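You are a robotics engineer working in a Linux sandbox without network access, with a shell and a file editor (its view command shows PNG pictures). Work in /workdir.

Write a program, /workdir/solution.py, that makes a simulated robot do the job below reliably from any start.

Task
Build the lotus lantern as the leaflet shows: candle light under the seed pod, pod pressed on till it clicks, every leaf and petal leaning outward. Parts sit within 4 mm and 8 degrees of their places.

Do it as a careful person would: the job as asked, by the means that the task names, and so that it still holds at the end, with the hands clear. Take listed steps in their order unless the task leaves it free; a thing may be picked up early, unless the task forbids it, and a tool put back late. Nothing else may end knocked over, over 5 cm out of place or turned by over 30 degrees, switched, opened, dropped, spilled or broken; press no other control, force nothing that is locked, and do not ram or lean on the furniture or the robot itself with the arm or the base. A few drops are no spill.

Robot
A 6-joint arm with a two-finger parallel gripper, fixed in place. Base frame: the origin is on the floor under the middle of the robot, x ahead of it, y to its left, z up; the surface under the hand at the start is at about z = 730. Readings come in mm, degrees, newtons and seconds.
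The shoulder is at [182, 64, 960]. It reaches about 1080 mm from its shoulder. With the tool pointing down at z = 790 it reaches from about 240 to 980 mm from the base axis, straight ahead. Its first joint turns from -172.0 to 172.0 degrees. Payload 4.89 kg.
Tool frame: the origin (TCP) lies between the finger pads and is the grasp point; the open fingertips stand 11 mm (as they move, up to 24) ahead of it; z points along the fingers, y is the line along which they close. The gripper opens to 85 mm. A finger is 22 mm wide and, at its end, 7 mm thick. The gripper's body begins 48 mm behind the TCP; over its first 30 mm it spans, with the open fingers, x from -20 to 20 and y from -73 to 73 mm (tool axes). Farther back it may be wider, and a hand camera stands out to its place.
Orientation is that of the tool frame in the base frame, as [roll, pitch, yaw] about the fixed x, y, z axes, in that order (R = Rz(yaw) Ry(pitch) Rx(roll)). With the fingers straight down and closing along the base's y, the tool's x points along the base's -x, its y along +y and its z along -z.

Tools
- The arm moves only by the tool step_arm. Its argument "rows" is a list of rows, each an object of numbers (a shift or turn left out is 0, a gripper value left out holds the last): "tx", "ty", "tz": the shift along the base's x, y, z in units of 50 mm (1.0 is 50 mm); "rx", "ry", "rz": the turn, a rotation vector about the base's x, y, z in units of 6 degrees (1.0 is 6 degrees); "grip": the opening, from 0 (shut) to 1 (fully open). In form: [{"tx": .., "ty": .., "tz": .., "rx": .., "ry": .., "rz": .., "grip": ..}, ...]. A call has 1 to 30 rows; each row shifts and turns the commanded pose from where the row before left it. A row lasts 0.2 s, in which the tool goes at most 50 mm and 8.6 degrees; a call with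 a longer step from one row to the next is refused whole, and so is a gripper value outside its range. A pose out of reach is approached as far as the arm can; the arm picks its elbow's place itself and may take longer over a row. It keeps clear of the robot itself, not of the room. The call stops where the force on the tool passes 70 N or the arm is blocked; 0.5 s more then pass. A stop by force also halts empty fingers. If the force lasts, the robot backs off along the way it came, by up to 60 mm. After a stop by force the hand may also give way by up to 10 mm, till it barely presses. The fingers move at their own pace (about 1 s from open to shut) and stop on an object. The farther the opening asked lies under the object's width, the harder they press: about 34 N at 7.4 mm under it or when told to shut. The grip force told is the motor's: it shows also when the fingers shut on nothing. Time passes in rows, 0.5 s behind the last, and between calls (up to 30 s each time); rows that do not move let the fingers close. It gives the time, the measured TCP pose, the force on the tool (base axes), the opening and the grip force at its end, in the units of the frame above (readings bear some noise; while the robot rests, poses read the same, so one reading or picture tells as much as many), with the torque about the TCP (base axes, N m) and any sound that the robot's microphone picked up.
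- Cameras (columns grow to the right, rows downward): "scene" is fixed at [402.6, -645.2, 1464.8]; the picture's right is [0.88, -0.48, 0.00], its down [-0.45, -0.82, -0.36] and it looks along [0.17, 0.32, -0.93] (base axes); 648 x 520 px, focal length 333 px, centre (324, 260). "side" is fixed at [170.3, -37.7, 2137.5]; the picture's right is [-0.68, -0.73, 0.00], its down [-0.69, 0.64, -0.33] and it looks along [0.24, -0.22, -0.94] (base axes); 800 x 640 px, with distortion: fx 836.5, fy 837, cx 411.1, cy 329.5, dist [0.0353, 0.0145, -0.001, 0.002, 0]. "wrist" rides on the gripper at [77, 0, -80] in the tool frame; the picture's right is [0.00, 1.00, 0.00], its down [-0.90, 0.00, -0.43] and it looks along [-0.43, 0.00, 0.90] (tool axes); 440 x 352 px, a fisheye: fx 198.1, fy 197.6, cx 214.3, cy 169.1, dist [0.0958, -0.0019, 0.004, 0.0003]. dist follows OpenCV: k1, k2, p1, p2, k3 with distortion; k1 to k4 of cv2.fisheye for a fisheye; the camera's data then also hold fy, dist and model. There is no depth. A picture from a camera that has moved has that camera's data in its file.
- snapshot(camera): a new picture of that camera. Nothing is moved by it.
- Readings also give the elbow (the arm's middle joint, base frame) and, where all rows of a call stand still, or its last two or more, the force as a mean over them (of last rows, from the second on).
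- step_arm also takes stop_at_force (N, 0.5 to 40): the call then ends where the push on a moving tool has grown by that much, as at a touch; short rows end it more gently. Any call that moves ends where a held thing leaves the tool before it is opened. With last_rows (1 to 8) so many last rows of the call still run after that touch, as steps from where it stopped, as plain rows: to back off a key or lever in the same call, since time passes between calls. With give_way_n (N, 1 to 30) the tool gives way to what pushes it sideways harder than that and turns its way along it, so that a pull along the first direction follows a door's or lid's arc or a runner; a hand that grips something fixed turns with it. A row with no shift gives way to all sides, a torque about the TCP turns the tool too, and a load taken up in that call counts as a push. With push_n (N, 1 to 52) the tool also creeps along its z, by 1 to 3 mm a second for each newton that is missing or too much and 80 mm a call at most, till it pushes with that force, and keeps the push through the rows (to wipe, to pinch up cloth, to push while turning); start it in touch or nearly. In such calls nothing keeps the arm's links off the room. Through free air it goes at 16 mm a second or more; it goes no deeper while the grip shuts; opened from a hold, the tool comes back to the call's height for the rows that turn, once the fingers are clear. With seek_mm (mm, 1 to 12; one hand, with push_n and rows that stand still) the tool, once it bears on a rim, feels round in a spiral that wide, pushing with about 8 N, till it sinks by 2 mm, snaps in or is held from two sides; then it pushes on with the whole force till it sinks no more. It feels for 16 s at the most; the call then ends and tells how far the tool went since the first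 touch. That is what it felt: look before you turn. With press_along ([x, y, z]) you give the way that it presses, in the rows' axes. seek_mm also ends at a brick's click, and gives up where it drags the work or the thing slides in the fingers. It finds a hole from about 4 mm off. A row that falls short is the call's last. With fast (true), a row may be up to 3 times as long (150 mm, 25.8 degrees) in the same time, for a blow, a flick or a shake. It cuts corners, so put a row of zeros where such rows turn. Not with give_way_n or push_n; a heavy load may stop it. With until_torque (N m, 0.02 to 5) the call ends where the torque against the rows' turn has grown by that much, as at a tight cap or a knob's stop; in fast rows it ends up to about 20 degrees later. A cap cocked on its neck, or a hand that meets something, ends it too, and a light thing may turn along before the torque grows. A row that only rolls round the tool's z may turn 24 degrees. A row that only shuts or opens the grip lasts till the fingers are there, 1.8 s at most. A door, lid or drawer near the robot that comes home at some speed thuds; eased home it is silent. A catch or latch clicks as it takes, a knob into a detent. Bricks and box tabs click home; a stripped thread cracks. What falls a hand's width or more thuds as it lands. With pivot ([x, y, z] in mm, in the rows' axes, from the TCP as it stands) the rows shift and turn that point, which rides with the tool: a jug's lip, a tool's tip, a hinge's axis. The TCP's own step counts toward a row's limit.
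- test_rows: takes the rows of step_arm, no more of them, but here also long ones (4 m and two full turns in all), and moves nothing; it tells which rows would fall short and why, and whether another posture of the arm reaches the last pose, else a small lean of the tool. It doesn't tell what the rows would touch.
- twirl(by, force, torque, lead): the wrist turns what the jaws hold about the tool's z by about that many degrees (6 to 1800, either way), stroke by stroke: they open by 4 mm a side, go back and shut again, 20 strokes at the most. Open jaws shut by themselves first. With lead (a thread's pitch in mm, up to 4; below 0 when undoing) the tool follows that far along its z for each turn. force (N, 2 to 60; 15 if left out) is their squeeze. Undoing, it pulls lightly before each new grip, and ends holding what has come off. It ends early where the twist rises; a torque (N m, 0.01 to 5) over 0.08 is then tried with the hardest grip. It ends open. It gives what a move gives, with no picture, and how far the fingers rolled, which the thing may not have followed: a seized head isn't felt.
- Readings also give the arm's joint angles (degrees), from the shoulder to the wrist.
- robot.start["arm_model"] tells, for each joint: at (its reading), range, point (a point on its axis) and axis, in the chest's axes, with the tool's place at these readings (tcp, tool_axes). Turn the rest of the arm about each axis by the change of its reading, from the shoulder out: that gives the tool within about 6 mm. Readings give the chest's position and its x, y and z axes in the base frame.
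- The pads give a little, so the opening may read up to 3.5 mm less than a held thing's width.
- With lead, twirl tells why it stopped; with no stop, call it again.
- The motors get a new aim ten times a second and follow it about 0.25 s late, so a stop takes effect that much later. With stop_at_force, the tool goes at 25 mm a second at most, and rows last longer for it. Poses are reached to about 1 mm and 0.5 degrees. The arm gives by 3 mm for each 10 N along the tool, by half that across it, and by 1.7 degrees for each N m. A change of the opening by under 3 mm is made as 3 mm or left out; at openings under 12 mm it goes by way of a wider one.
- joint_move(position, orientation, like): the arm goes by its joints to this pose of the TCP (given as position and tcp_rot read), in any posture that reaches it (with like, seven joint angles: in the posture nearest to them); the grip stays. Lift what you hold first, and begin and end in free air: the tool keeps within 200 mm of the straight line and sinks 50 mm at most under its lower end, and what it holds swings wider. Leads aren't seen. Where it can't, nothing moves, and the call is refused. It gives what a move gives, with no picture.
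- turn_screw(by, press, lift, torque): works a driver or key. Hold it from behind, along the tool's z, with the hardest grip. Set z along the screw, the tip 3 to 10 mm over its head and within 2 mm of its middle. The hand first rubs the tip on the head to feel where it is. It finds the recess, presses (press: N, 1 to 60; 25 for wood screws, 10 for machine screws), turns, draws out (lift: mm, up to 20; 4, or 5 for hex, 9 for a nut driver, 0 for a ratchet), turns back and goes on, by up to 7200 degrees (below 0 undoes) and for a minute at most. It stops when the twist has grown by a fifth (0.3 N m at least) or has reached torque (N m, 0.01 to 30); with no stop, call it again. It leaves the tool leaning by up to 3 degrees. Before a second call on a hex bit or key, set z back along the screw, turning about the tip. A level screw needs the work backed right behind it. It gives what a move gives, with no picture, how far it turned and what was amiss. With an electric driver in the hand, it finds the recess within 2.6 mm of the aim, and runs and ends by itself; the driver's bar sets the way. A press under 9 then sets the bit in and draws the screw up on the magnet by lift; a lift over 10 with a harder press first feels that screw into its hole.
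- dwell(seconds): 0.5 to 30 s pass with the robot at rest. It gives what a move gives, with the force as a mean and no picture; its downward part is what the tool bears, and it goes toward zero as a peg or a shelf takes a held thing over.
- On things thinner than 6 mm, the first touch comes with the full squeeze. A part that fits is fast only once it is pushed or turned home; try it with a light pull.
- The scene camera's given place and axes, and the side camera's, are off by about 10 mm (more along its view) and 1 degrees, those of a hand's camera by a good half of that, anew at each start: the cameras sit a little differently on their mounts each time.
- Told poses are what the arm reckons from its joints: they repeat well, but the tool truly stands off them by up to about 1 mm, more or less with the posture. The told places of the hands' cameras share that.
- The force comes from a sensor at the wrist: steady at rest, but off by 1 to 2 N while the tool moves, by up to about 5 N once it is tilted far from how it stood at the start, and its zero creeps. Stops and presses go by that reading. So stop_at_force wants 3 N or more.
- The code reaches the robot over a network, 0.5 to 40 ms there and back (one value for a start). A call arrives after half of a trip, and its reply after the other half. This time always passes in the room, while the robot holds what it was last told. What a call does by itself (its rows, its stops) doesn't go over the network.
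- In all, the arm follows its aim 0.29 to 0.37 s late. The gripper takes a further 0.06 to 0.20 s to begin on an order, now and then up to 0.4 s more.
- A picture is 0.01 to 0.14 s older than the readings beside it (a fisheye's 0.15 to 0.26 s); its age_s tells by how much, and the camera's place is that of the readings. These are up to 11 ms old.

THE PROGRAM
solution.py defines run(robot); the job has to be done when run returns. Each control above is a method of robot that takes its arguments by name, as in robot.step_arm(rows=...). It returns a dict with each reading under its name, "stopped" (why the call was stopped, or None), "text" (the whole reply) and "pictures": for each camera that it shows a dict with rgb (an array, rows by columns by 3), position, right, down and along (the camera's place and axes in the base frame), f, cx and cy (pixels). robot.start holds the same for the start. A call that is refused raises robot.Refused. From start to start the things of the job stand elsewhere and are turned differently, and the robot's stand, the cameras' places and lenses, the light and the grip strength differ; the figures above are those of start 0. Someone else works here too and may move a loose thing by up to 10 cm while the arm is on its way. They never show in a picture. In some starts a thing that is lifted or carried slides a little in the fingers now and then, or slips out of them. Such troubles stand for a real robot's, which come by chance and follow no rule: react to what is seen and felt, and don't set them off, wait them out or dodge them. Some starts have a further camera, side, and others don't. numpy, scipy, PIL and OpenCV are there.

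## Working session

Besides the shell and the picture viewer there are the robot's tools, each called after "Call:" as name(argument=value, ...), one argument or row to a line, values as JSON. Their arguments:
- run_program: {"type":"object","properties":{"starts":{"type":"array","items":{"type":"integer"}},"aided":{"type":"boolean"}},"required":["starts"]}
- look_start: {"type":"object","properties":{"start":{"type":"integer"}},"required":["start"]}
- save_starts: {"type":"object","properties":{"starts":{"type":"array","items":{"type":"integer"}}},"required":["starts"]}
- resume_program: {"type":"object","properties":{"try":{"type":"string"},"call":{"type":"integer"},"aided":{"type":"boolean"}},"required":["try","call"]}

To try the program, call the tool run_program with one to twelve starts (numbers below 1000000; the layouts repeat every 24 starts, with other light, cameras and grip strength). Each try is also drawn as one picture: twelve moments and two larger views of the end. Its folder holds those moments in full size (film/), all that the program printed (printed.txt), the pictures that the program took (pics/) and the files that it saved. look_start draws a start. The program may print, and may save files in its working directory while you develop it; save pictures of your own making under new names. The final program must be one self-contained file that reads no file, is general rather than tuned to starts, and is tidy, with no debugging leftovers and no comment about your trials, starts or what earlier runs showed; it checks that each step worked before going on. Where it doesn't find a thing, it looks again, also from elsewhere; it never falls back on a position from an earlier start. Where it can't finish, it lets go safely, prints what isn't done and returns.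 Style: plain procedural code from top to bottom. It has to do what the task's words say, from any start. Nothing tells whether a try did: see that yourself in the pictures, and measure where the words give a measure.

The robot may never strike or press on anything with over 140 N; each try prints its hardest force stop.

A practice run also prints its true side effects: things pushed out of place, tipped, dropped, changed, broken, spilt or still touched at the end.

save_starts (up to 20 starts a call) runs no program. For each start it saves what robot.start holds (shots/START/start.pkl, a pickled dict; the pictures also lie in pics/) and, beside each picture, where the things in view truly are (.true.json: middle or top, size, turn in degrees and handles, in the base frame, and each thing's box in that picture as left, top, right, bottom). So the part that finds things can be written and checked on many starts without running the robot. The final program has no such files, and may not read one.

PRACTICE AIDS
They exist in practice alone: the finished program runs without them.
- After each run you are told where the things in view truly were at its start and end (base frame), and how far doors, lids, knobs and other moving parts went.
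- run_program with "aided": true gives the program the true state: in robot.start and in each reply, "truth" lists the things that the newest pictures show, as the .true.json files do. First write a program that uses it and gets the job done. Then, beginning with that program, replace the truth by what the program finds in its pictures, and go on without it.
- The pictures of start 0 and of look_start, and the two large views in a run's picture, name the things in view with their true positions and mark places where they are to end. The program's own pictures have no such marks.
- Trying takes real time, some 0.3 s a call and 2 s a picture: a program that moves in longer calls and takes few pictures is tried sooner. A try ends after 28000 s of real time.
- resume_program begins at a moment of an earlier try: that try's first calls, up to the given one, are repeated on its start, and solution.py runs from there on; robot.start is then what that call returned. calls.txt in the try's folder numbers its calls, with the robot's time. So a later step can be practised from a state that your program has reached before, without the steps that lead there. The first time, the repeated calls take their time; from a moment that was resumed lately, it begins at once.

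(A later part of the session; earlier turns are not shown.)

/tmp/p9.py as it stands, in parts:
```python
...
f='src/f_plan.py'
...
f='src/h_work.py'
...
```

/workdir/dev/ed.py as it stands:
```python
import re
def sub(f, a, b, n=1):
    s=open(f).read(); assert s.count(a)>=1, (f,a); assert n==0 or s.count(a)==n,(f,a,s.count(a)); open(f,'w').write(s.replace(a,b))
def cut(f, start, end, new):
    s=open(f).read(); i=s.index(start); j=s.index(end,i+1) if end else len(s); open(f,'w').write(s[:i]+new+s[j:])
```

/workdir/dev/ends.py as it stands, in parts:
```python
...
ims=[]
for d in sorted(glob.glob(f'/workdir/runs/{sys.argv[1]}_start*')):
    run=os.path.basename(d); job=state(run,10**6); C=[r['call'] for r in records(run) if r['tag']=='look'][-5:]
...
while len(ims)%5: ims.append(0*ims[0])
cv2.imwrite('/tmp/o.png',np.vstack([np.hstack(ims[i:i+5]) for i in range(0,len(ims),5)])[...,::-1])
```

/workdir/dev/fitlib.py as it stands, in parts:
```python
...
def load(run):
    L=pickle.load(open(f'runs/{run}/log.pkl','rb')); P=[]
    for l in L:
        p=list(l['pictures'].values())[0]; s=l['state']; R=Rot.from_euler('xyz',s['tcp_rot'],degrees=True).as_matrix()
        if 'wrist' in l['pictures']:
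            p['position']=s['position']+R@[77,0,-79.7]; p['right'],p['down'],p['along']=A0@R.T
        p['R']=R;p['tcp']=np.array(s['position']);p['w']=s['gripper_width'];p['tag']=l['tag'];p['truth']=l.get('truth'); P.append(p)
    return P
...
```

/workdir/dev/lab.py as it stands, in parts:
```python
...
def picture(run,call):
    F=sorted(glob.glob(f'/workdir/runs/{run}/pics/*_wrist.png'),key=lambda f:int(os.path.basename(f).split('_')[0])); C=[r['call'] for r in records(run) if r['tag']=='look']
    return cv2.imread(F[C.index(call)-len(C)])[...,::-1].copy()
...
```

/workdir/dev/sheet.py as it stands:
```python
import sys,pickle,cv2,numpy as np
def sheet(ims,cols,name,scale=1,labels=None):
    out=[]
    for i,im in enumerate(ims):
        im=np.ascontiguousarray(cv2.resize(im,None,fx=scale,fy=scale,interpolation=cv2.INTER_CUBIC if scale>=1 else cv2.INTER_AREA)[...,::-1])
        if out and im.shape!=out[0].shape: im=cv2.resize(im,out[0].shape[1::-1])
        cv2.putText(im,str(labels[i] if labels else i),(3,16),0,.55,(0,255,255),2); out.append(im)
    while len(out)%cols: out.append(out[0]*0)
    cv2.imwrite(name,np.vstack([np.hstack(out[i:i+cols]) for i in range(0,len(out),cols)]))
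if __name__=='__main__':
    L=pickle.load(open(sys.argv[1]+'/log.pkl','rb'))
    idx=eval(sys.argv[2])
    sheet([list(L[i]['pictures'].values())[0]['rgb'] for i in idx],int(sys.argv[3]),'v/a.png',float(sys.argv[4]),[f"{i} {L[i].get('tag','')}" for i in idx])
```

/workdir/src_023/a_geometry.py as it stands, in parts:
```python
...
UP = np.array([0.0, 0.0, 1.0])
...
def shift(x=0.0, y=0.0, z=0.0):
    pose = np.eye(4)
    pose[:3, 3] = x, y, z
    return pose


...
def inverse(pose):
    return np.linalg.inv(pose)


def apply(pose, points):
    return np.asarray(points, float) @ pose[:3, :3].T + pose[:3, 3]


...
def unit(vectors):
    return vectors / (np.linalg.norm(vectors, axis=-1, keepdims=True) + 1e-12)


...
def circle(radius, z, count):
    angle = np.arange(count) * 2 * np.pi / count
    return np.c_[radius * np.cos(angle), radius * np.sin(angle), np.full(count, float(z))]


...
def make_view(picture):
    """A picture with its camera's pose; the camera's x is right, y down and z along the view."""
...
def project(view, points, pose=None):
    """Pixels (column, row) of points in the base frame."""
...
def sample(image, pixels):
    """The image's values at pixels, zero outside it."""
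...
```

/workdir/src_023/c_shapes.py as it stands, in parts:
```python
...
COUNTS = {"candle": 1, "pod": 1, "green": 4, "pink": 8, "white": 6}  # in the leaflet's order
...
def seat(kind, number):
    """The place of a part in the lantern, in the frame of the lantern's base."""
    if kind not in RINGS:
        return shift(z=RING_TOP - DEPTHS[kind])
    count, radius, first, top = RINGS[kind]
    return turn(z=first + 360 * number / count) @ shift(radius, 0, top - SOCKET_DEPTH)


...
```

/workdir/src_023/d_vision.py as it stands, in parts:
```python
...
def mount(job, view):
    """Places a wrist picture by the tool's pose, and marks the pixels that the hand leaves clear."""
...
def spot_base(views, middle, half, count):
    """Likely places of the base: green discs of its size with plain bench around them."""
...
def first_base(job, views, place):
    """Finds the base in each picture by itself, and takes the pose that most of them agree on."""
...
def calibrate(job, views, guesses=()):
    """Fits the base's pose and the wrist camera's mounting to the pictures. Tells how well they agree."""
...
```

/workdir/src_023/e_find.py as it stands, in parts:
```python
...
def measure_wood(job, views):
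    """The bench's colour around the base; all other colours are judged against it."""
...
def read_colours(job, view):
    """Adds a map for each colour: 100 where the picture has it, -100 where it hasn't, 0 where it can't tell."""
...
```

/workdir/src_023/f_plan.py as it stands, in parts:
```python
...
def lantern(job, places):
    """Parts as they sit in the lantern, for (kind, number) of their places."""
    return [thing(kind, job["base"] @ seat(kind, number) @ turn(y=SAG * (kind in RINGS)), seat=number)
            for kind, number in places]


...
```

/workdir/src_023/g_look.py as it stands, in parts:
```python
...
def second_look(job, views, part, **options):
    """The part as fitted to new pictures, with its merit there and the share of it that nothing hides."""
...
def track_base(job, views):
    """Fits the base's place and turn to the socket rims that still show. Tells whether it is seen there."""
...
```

```bash
cd /workdir/runs; ls 023_start369 023_start369/film; ls 023_start369/pics | tail -4; head -c 1500 023_start369/calls.txt; echo; for d in 023_*; do echo $d $(grep -c -i "snap\b\|click" $d/calls.txt); done; cat 023_start369/pics/$(ls 023_start369/pics | grep json | tail -1)
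```

```text
023_start369:
calls.txt
film
film.png
pics
printed.txt
solution.py

023_start369/film:
00_0s.png
01_88s.png
02_142s.png
03_287s.png
04_452s.png
05_772s.png
06_952s.png
07_1325s.png
08_1646s.png
09_2245s.png
10_2624s.png
11_3018s.png
997_wrist.json
997_wrist.png
999_wrist.json
999_wrist.png
1 2.6 s step_arm
2 2.6 s snapshot
3 4.4 s step_arm
4 4.4 s snapshot
5 6.9 s step_arm
6 6.9 s snapshot
7 11.3 s step_arm
8 11.3 s snapshot
9 14.6 s step_arm
10 14.6 s snapshot
11 16.9 s step_arm
12 16.9 s snapshot
13 19.3 s step_arm
14 19.3 s snapshot
15 22.6 s step_arm
16 22.6 s snapshot
17 26.4 s step_arm
18 26.4 s snapshot
19 28.4 s step_arm
20 28.4 s snapshot
21 30.5 s step_arm
22 30.5 s snapshot
23 32.6 s step_arm
24 32.6 s snapshot
25 34.5 s step_arm
26 34.5 s snapshot
27 36.3 s step_arm
28 36.3 s snapshot
29 39.0 s step_arm
30 39.0 s snapshot
31 40.9 s step_arm
32 40.9 s snapshot
33 42.7 s step_arm
34 42.7 s snapshot
35 44.8 s step_arm
36 44.8 s snapshot
37 46.8 s step_arm
38 46.8 s snapshot
39 48.9 s step_arm
40 48.9 s snapshot
41 63.7 s step_arm
42 63.7 s snapshot
43 65.9 s step_arm
44 65.9 s snapshot
45 67.6 s step_arm
46 67.6 s snapshot
47 70.2 s step_arm
48 70.2 s snapshot
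49 71.5 s step_arm
50 73.5 s step_arm
51 74.9 s step_arm
52 76.7 s step_arm
53 78.3 s step_arm
54 78.3 s snapshot
55 81.2 s step_arm
56 81.2 s snapshot
57 83.1 s step_arm
58 83.1 s snapshot
59 84.7 s step_arm
60 85.9 s step_arm
61 87.2 s step_arm
62 88.4 s step_arm
63 89.6 s step_arm
64 90.8 s step_arm
65 92.0 s step_arm
66 93.2 s step_arm
67 94.4 s step_arm
68 95.6 s step_arm
69 96.8 s step_arm
70 98.1 s step_arm
71 98.9 s step_arm
72 99.9 s step_arm
73 102.3 s step_arm
74 103.8 s step_arm
75 103.8 s snapshot
76 105.4 s step_arm
77 105.4 s snapshot
78 107.7 s step_arm
79 107.7 s snapshot
80 110.
023_start363 0
023_start365 0
023_start366 0
023_start368 0
023_start369 0
023_start371 0
023_start372 0
023_start377 0
023_start379 0
023_start380 0
{"position": [602.2, -417.4, 984.6], "right": [0.8372, 0.5285, 0.1405], "down": [0.483, -0.8352, 0.263], "along": [0.2563, -0.1523, -0.9545], "f": 198.1, "cx": 214.3, "cy": 169.1, "fy": 197.6, "dist": [0.0958, -0.0019, 0.004, 0.0003], "model": "fisheye", "age_s": 0.217}
```

View /workdir/runs/023_start369/film.png

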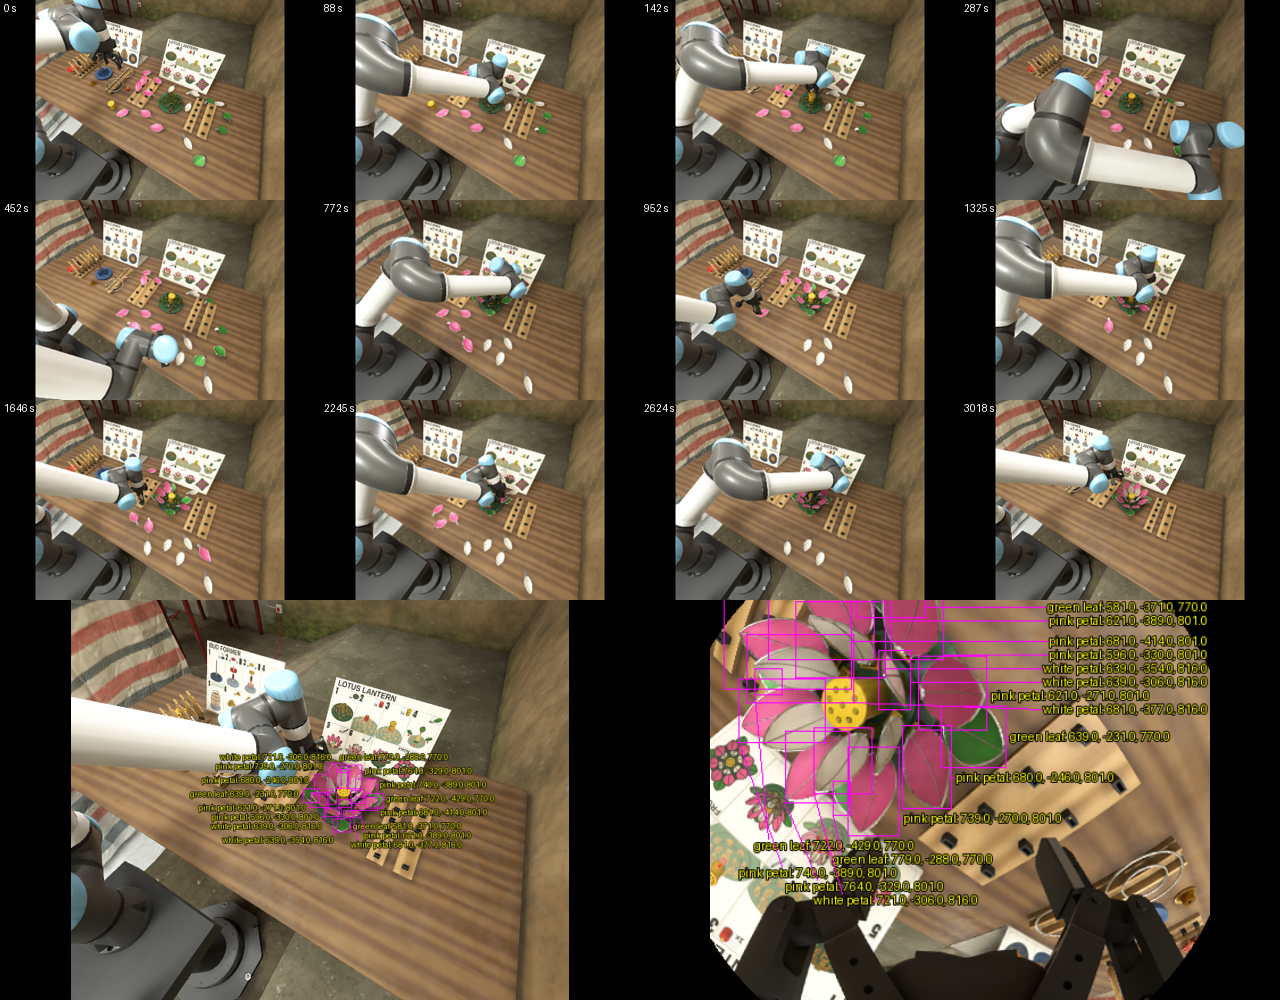

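```bash
cd /workdir/dev; sed -n 70,100p lab.py; grep -n -A32 "^def calibrate" ../src/d_vision.py; grep -n -A10 "^def mount" ../src/*.py | cut -c1-170; ls ../runs/023_start369/pics/*.png | sed 's/.*\///' | sort -n | head -40 | tr '\n' ' '
```

```text
def state(run,call,tag=None):
    R=records(run); r=[r for r in R if r['call']<=call and tag in (None,r['tag'])][-1]; job={'misses':0}|dict(r)
    job['parts']=[thing(k,p,**({} if s is None else {'seat':s})) for k,p,s in r['parts']]; job['fixtures']=[thing(*f) for f in r['fixtures']]
    for t in R:
        if t['tag']=='table': job['bare']=cKDTree(t['bare']); job['table']=Delaunay(cv2.convexHull(t['bare'][:,:2].astype(np.float32))[:,0])
    add_wall(job); note_tall_things(job); job['R']=R; job['run']=run; return job
def getview(job,call):
    r=[r for r in job['R'] if r['call']==call and r['tag']=='look'][0]; p=json.load(open(f"/workdir/runs/{job['run']}/pics/000_wrist.json")); p['rgb']=picture(job['run'],call)
    v=make_view(p); v.update(tool=r['tool'],width=r['width'],call=call); return read_colours(job,mount(job,v))
def near_part(job,x,y): return min(loose_parts(job),key=lambda p:np.linalg.norm(apply(inverse(job['bench']),p['centre'])[:2]-(x,y)))
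def topmap(job,centre,half=220,px=400,extra=()):
    im=np.full((px,px,3),90,np.uint8); col={'green':(0,200,0),'pink':(255,100,180),'white':(255,255,255),'base':(0,90,60),'leaflet':(200,200,150),'candle':(255,0,0),'pod':(255,220,0)}
    def uv(X): return (((np.atleast_2d(X)-centre)[:,[1,0]]*-1/half+1)*px/2).astype(int)
    for t in everything(job):
        for u in uv(t['cloud']): cv2.circle(im,tuple(map(int,u)),1,col.get(t['kind'],(160,110,40)),-1)
    for X,c in extra:
        for u in uv(X): cv2.circle(im,tuple(map(int,u)),2,c,-1)
    cv2.line(im,(px//2,px//2),tuple(map(int,uv(AXIS)[0])),(0,0,0),1)
    return im
def with_locals(f,*a,**k):
    loc={}
    def tr(fr,e,x):
        if fr.f_code is f.__code__: loc['f']=fr; sys.settrace(None)
    sys.settrace(tr); r=f(*a,**k); return r,loc['f'].f_locals
143:def calibrate(job, views, guesses=()):
144-    """Fits the base's pose and the wrist camera's mounting to the pictures. Tells how well they agree."""
145-    held, moved = np.diag([.01, .01, 2, 30, 30, .01, .2, .2, .2, 1, 1, 1]), np.zeros(12)
146-    for reach in (10.0,) * bool(guesses) + (2.5, 2.5, 2.5, 1.5, 1.5, 1.5):
147-        rows, misses, weights = [], [], []
148-        points = apply(job["base"], SOCKET_EDGES[0])
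149-        for number, view in enumerate(views):
150-            seen, rates, miss, weight = rim_edges(view, guesses[number] if reach > 5 else job["base"], min(reach, 2.5))
151-            own = motion_rows(apply(inverse(view["pose"]), points), rates @ view["pose"][:3, :3], 0)
152-            rows.append(np.c_[motion_rows(points, rates, job["base"][:3, 3]), -own])
153-            misses.append(miss + ((seen - points) * rates).sum(1))
154-            weights.append(weight * (np.abs(seen - points).max() < 25))
155-        misses, weights = np.concatenate(misses), np.concatenate(weights)
156-        step = solve(np.vstack(rows), misses, weights, 0.3 * reach, held, -held @ moved)
157-        moved += step
158-        job["base"] = nudge(job["base"], job["base"][:3, 3], step)
159-        job["eye"] = job["eye"] @ shift(*step[6:9]) @ turn(*step[9:])
160-        for view in views:
161-            view["pose"] = view["tool"] @ job["eye"]
162-    return np.mean(weights * (np.abs(misses) < 0.6))
../src/d_vision.py:15:def mount(job, view):
../src/d_vision.py-16-    """Places a wrist picture by the tool's pose, and marks the pixels that the hand leaves clear."""
../src/d_vision.py-17-    view["pose"] = view["tool"] @ job["eye"]
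../src/d_vision.py-18-    lit = cv2.blur(view["rgb"].max(2), (5, 5)) > 6
../src/d_vision.py-19-    clear = cv2.erode(lit.astype(np.uint8), np.ones((9, 9)), borderValue=0)
../src/d_vision.py-20-    for piece in hand_pieces(view["width"]):
../src/d_vision.py-21-        for side in (1, -1):
../src/d_vision.py-22-            pixels = project(view, corners(piece) * (1, side, 1), job["eye"])
../src/d_vision.py-23-            cv2.fillConvexPoly(clear, cv2.convexHull(np.round(pixels).astype(np.int32)), 0)
../src/d_vision.py-24-    view["clear"] = cv2.erode(clear, np.ones((5, 5)))
../src/d_vision.py-25-    return view
000_scene.png 000_side.png 000_wrist.png 002_wrist.png 004_wrist.png 007_wrist.png 009_wrist.png 012_wrist.png 014_wrist.png 016_wrist.png 019_wrist.png 021_wrist.png 024_wrist.png 026_wrist.png 028_wrist.png 031_wrist.png 033_wrist.png 035_wrist.png 038_wrist.png 040_wrist.png 042_wrist.png 045_wrist.png 047_wrist.png 050_wrist.png 052_wrist.png 054_wrist.png 057_wrist.png 064_wrist.png 066_wrist.png 069_wrist.png 089_wrist.png 092_wrist.png 094_wrist.png 096_wrist.png 099_wrist.png 101_wrist.png 103_wrist.png 106_wrist.png 108_wrist.png 115_wrist.png 
```

```bash
cd /workdir/dev; cat > ends2.py <<'E'
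from lab import *
def frame(p): return make_view(p)['pose']
p0=json.load(open('/workdir/start0/pics/000_wrist.json')); p0['rgb']=np.zeros((352,440,3),np.uint8)
T0=shift(402.1,-367.4,1053.5); T0[:3,:3]=Rotation.from_euler('xyz',[180,0,-180],degrees=True).as_matrix(); TOLD=inverse(T0)@frame(p0)
ends=[];cands=[]
for d in sorted(glob.glob(f'/workdir/runs/{sys.argv[1]}_start*')):
    F=sorted(glob.glob(d+'/pics/*_wrist.png'),key=lambda f:int(os.path.basename(f).split('_')[0]))
    job={'eye':TOLD,'parts':[],'fixtures':[],'load':None}
    def get(f):
        p=json.load(open(f[:-3]+'json')); p['rgb']=cv2.imread(f)[...,::-1].copy(); v=make_view(p); v.update(tool=v['pose']@inverse(TOLD),width=85.); mount(job,v)
        return read_colours(job,v) if 'wood' in job else v
    far=[get(f) for f in F[1:4]]; near=[get(f) for f in F[4:9]]
    place=spot_base(far[:1],np.mean([v['pose'][:3,3] for v in near],0),240,1)[0]
    q=calibrate(job,near,first_base(job,near,place)); measure_wood(job,near)
    calibrate(job,[v for v in map(get,F[1:21]) if unit((v['pose']-job['base'])[:3,3])[2]>.68])
    def measure(V,p):
        s=second_look(job,V,p,prior=np.diag([1,1,1,.7,.7,.7])); off=inverse(job['base']@seat(p['kind'],p['seat']))@s['pose']
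        return '%s q%.1f %.1fmm %.0f°'%(p['kind'][:2],s['quality'],np.linalg.norm(apply(off,12*UP)-12*UP),np.degrees(np.arccos(min(1,off[2,2]))))
    # the first five pictures in a row that look at the base from the checking distance: the check after the candle
    mid=job['base'][:3,3]+60*UP; W=[get(f) for f in F[21:60]]; ok=[abs(np.linalg.norm(v['pose'][:3,3]-mid)-245)<28 for v in W]
    k=next(i for i in range(len(ok)) if all(ok[i:i+5])); C=W[k:k+5]
    job['parts']=lantern(job,[('candle',0)]); out=[measure(C,job['parts'][0])]
    job['parts']=lantern(job,[(k,n) for k in COUNTS for n in range(COUNTS[k])]); V=[get(f) for f in F[-5:]]; track_base(job,V)
    out+=[measure(V,p) for p in job['parts'] if p['kind'] in('pod','white')]
    print(d[-3:],' | '.join(out))
    for S,L,size,px in((V,ends,230,300),(C,cands,130,150)):
        v=max(S,key=lambda v:sample(v['clear'],project(v,mid+circle(125,0,24))).mean()+.3*unit(v['pose'][:3,3]-mid)[2])
        im=cv2.resize(cv2.getRectSubPix(v['rgb'],(size,size),tuple(map(float,project(v,mid)))),(px,px),interpolation=cv2.INTER_CUBIC); cv2.putText(im,d[-3:],(5,20),0,.6,(255,255,0),2); L.append(im)
cv2.imwrite('/tmp/o.png',np.vstack([np.hstack(cands),np.hstack(ends[:5]),np.hstack(ends[5:])])[...,::-1])
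E
python3 ends2.py 023
```

```text
363 ca q1.0 0.4mm 0° | po q0.8 0.2mm 1° | wh q0.7 1.4mm 3° | wh q0.6 1.0mm 3° | wh q0.6 0.4mm 3° | wh q0.7 1.0mm 3° | wh q0.7 0.9mm 3° | wh q0.7 1.2mm 3°
365 ca q1.0 0.6mm 0° | po q0.7 0.7mm 1° | wh q0.6 1.2mm 3° | wh q0.7 0.3mm 3° | wh q0.7 0.5mm 3° | wh q0.6 0.9mm 3° | wh q0.6 1.0mm 3° | wh q0.7 1.0mm 3°
366 ca q1.0 0.4mm 0° | po q0.8 0.3mm 0° | wh q0.7 1.9mm 2° | wh q0.7 0.3mm 4° | wh q0.7 0.2mm 3° | wh q0.7 0.6mm 3° | wh q0.6 1.6mm 2° | wh q0.7 1.5mm 2°
368 ca q1.0 0.3mm 0° | po q0.7 0.3mm 0° | wh q0.7 0.7mm 3° | wh q0.7 0.6mm 4° | wh q0.6 0.7mm 3° | wh q0.6 0.8mm 3° | wh q0.7 1.5mm 2° | wh q0.7 0.8mm 3°
369 ca q0.9 0.4mm 0° | po q0.7 0.5mm 0° | wh q0.6 2.2mm 2° | wh q0.6 1.1mm 3° | wh q0.7 0.9mm 3° | wh q0.7 1.6mm 3° | wh q0.6 1.0mm 3° | wh q0.6 1.6mm 3°
371 ca q1.0 0.4mm 0° | po q0.8 0.1mm 0° | wh q0.7 0.2mm 4° | wh q0.7 0.7mm 3° | wh q0.6 1.0mm 3° | wh q0.7 0.7mm 3° | wh q0.6 1.1mm 3° | wh q0.7 1.2mm 3°
372 ca q1.0 1.0mm 0° | po q0.7 0.5mm 1° | wh q0.7 1.7mm 3° | wh q0.7 1.1mm 3° | wh q0.8 0.6mm 4° | wh q0.7 1.0mm 3° | wh q0.6 1.4mm 3° | wh q0.7 1.5mm 3°Traceback (most recent call last):
  File "/workdir/dev/ends2.py", line 21, in <module>
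    k=next(i for i in range(len(ok)) if all(ok[i:i+5])); C=W[k:k+5]
StopIteration
```

View /tmp/o.png

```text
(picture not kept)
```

```bash
cd /workdir/dev; python3 - <<'E'
from ed import *
f='/workdir/dev/ends2.py'
sub(f,"place=spot_base(far[:1],np.mean([v['pose'][:3,3] for v in near],0),240,1)[0]","place=np.r_[eval(sys.argv[2])[int(d[-3:])],730.]")
sub(f,"    k=next(i","    if not any(all(ok[i:i+5]) for i in range(len(ok)-4)): print(d,q,job['base'][:3,3],[int(np.linalg.norm(v['pose'][:3,3]-mid)) for v in W]); continue\n    k=next(i")
sub(f,"/tmp/o.png","/tmp/ends023.png")
E
python3 ends2.py 023 "{363:(630,-380),365:(730,-280),366:(680,-280),368:(630,-380),369:(680,-330),371:(280,580),372:(680,-330),377:(630,-280),379:(730,-330),380:(680,-380)}"
```

```text
363 ca q1.0 0.4mm 0° | po q0.8 0.2mm 0° | wh q0.8 1.5mm 3° | wh q0.6 1.0mm 3° | wh q0.6 0.6mm 3° | wh q0.7 1.0mm 3° | wh q0.7 1.0mm 3° | wh q0.7 1.2mm 3°
365 ca q1.0 0.6mm 0° | po q0.7 0.6mm 1° | wh q0.6 1.2mm 3° | wh q0.7 0.3mm 3° | wh q0.7 0.4mm 3° | wh q0.6 0.9mm 3° | wh q0.6 1.0mm 3° | wh q0.7 1.0mm 3°
366 ca q1.0 0.4mm 0° | po q0.7 0.3mm 0° | wh q0.7 1.9mm 2° | wh q0.7 0.4mm 4° | wh q0.7 0.2mm 3° | wh q0.7 0.6mm 3° | wh q0.6 1.6mm 2° | wh q0.7 1.5mm 2°
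368 ca q1.0 0.3mm 0° | po q0.7 0.3mm 0° | wh q0.7 0.6mm 3° | wh q0.7 0.6mm 4° | wh q0.6 0.7mm 3° | wh q0.6 0.8mm 3° | wh q0.7 1.5mm 2° | wh q0.6 0.8mm 3°
369 ca q0.9 0.5mm 0° | po q0.7 0.5mm 0° | wh q0.6 2.1mm 2° | wh q0.6 1.0mm 3° | wh q0.7 0.9mm 3° | wh q0.7 1.6mm 3° | wh q0.6 1.1mm 3° | wh q0.6 1.6mm 3°
371 ca q1.0 0.5mm 0° | po q0.8 0.1mm 0° | wh q0.7 0.1mm 4° | wh q0.7 0.7mm 3° | wh q0.6 1.0mm 3° | wh q0.7 0.7mm 3° | wh q0.6 1.0mm 3° | wh q0.7 1.2mm 3°
372 ca q1.0 1.0mm 0° | po q0.7 0.6mm 1° | wh q0.7 1.8mm 3° | wh q0.7 1.0mm 3° | wh q0.8 0.6mm 3° | wh q0.7 1.0mm 3° | wh q0.6 1.4mm 3° | wh q0.7 1.4mm 3°
377 ca q0.9 0.5mm 0° | po q0.6 0.4mm 1° | wh q0.6 1.8mm 2° | wh q0.6 0.9mm 3° | wh q0.7 0.7mm 3° | wh q0.8 0.9mm 3° | wh q0.6 1.8mm 2° | wh q0.6 1.0mm 3°
379 ca q1.0 0.5mm 0° | po q0.7 0.7mm 1° | wh q0.7 1.8mm 3° | wh q0.7 1.4mm 3° | wh q0.6 0.4mm 3° | wh q0.7 0.7mm 3° | wh q0.7 0.9mm 3° | wh q0.6 0.7mm 3°
380 ca q1.0 0.2mm 0° | po q0.7 0.3mm 1° | wh q0.6 1.7mm 2° | wh q0.6 0.8mm 3° | wh q0.6 0.5mm 3° | wh q0.7 0.8mm 3° | wh q0.7 0.7mm 3° | wh q0.7 1.0mm 3°
```

View /tmp/ends023.png

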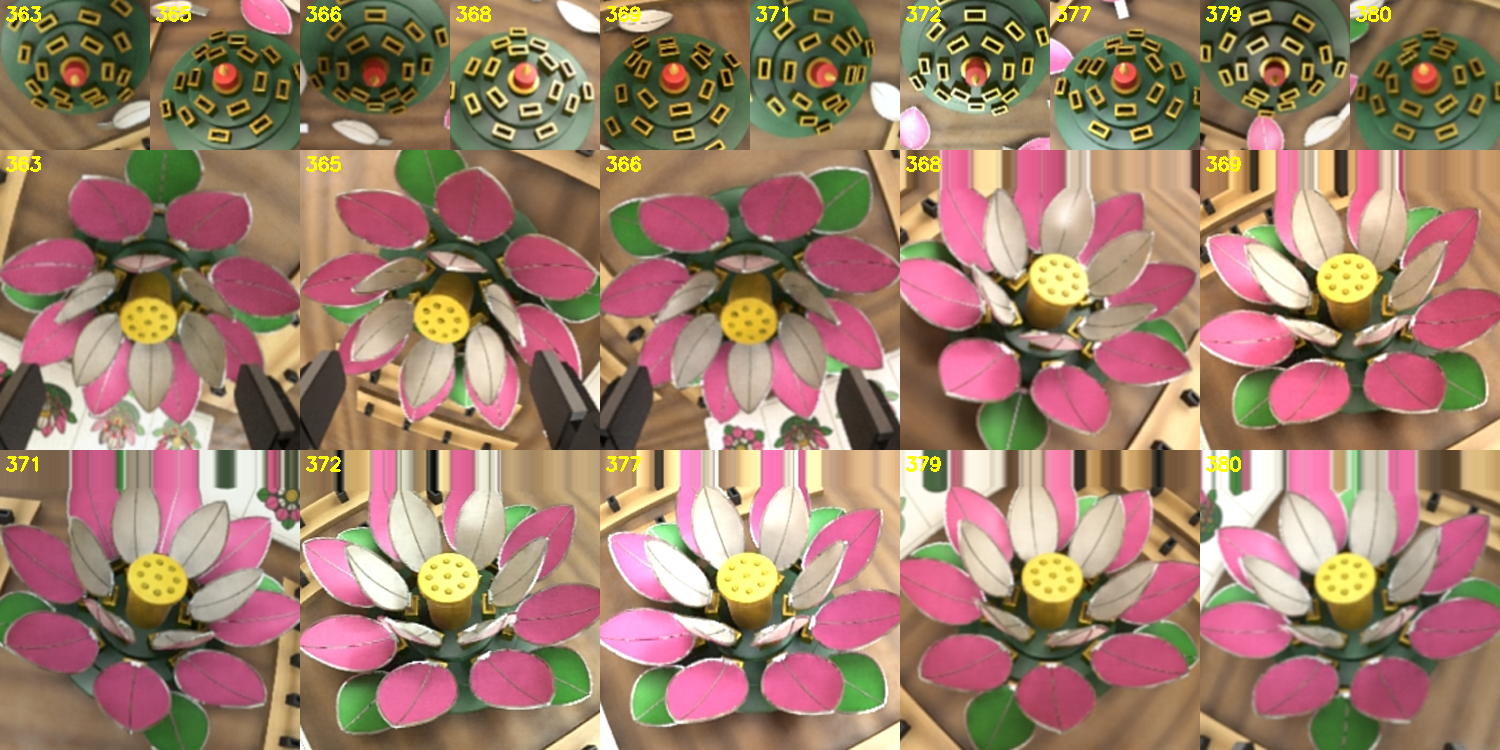

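```bash
cd /workdir; cmp solution.py runs/023_start369/solution.py && echo "solution.py is the file that was run"; grep -c "DEV HOOKS" solution.py; grep -c slipped runs/023_*/printed.txt; cat runs/023_*/printed.txt | grep -c slipped; grep -h -v "step_arm$\|snapshot$" runs/023_*/calls.txt | cut -c1-150 | head -20
```

```text
solution.py is the file that was run
0
runs/023_start363/printed.txt:0
runs/023_start365/printed.txt:1
runs/023_start366/printed.txt:3
runs/023_start368/printed.txt:1
runs/023_start369/printed.txt:3
runs/023_start371/printed.txt:0
runs/023_start372/printed.txt:2
runs/023_start377/printed.txt:0
runs/023_start379/printed.txt:1
runs/023_start380/printed.txt:0
11
```

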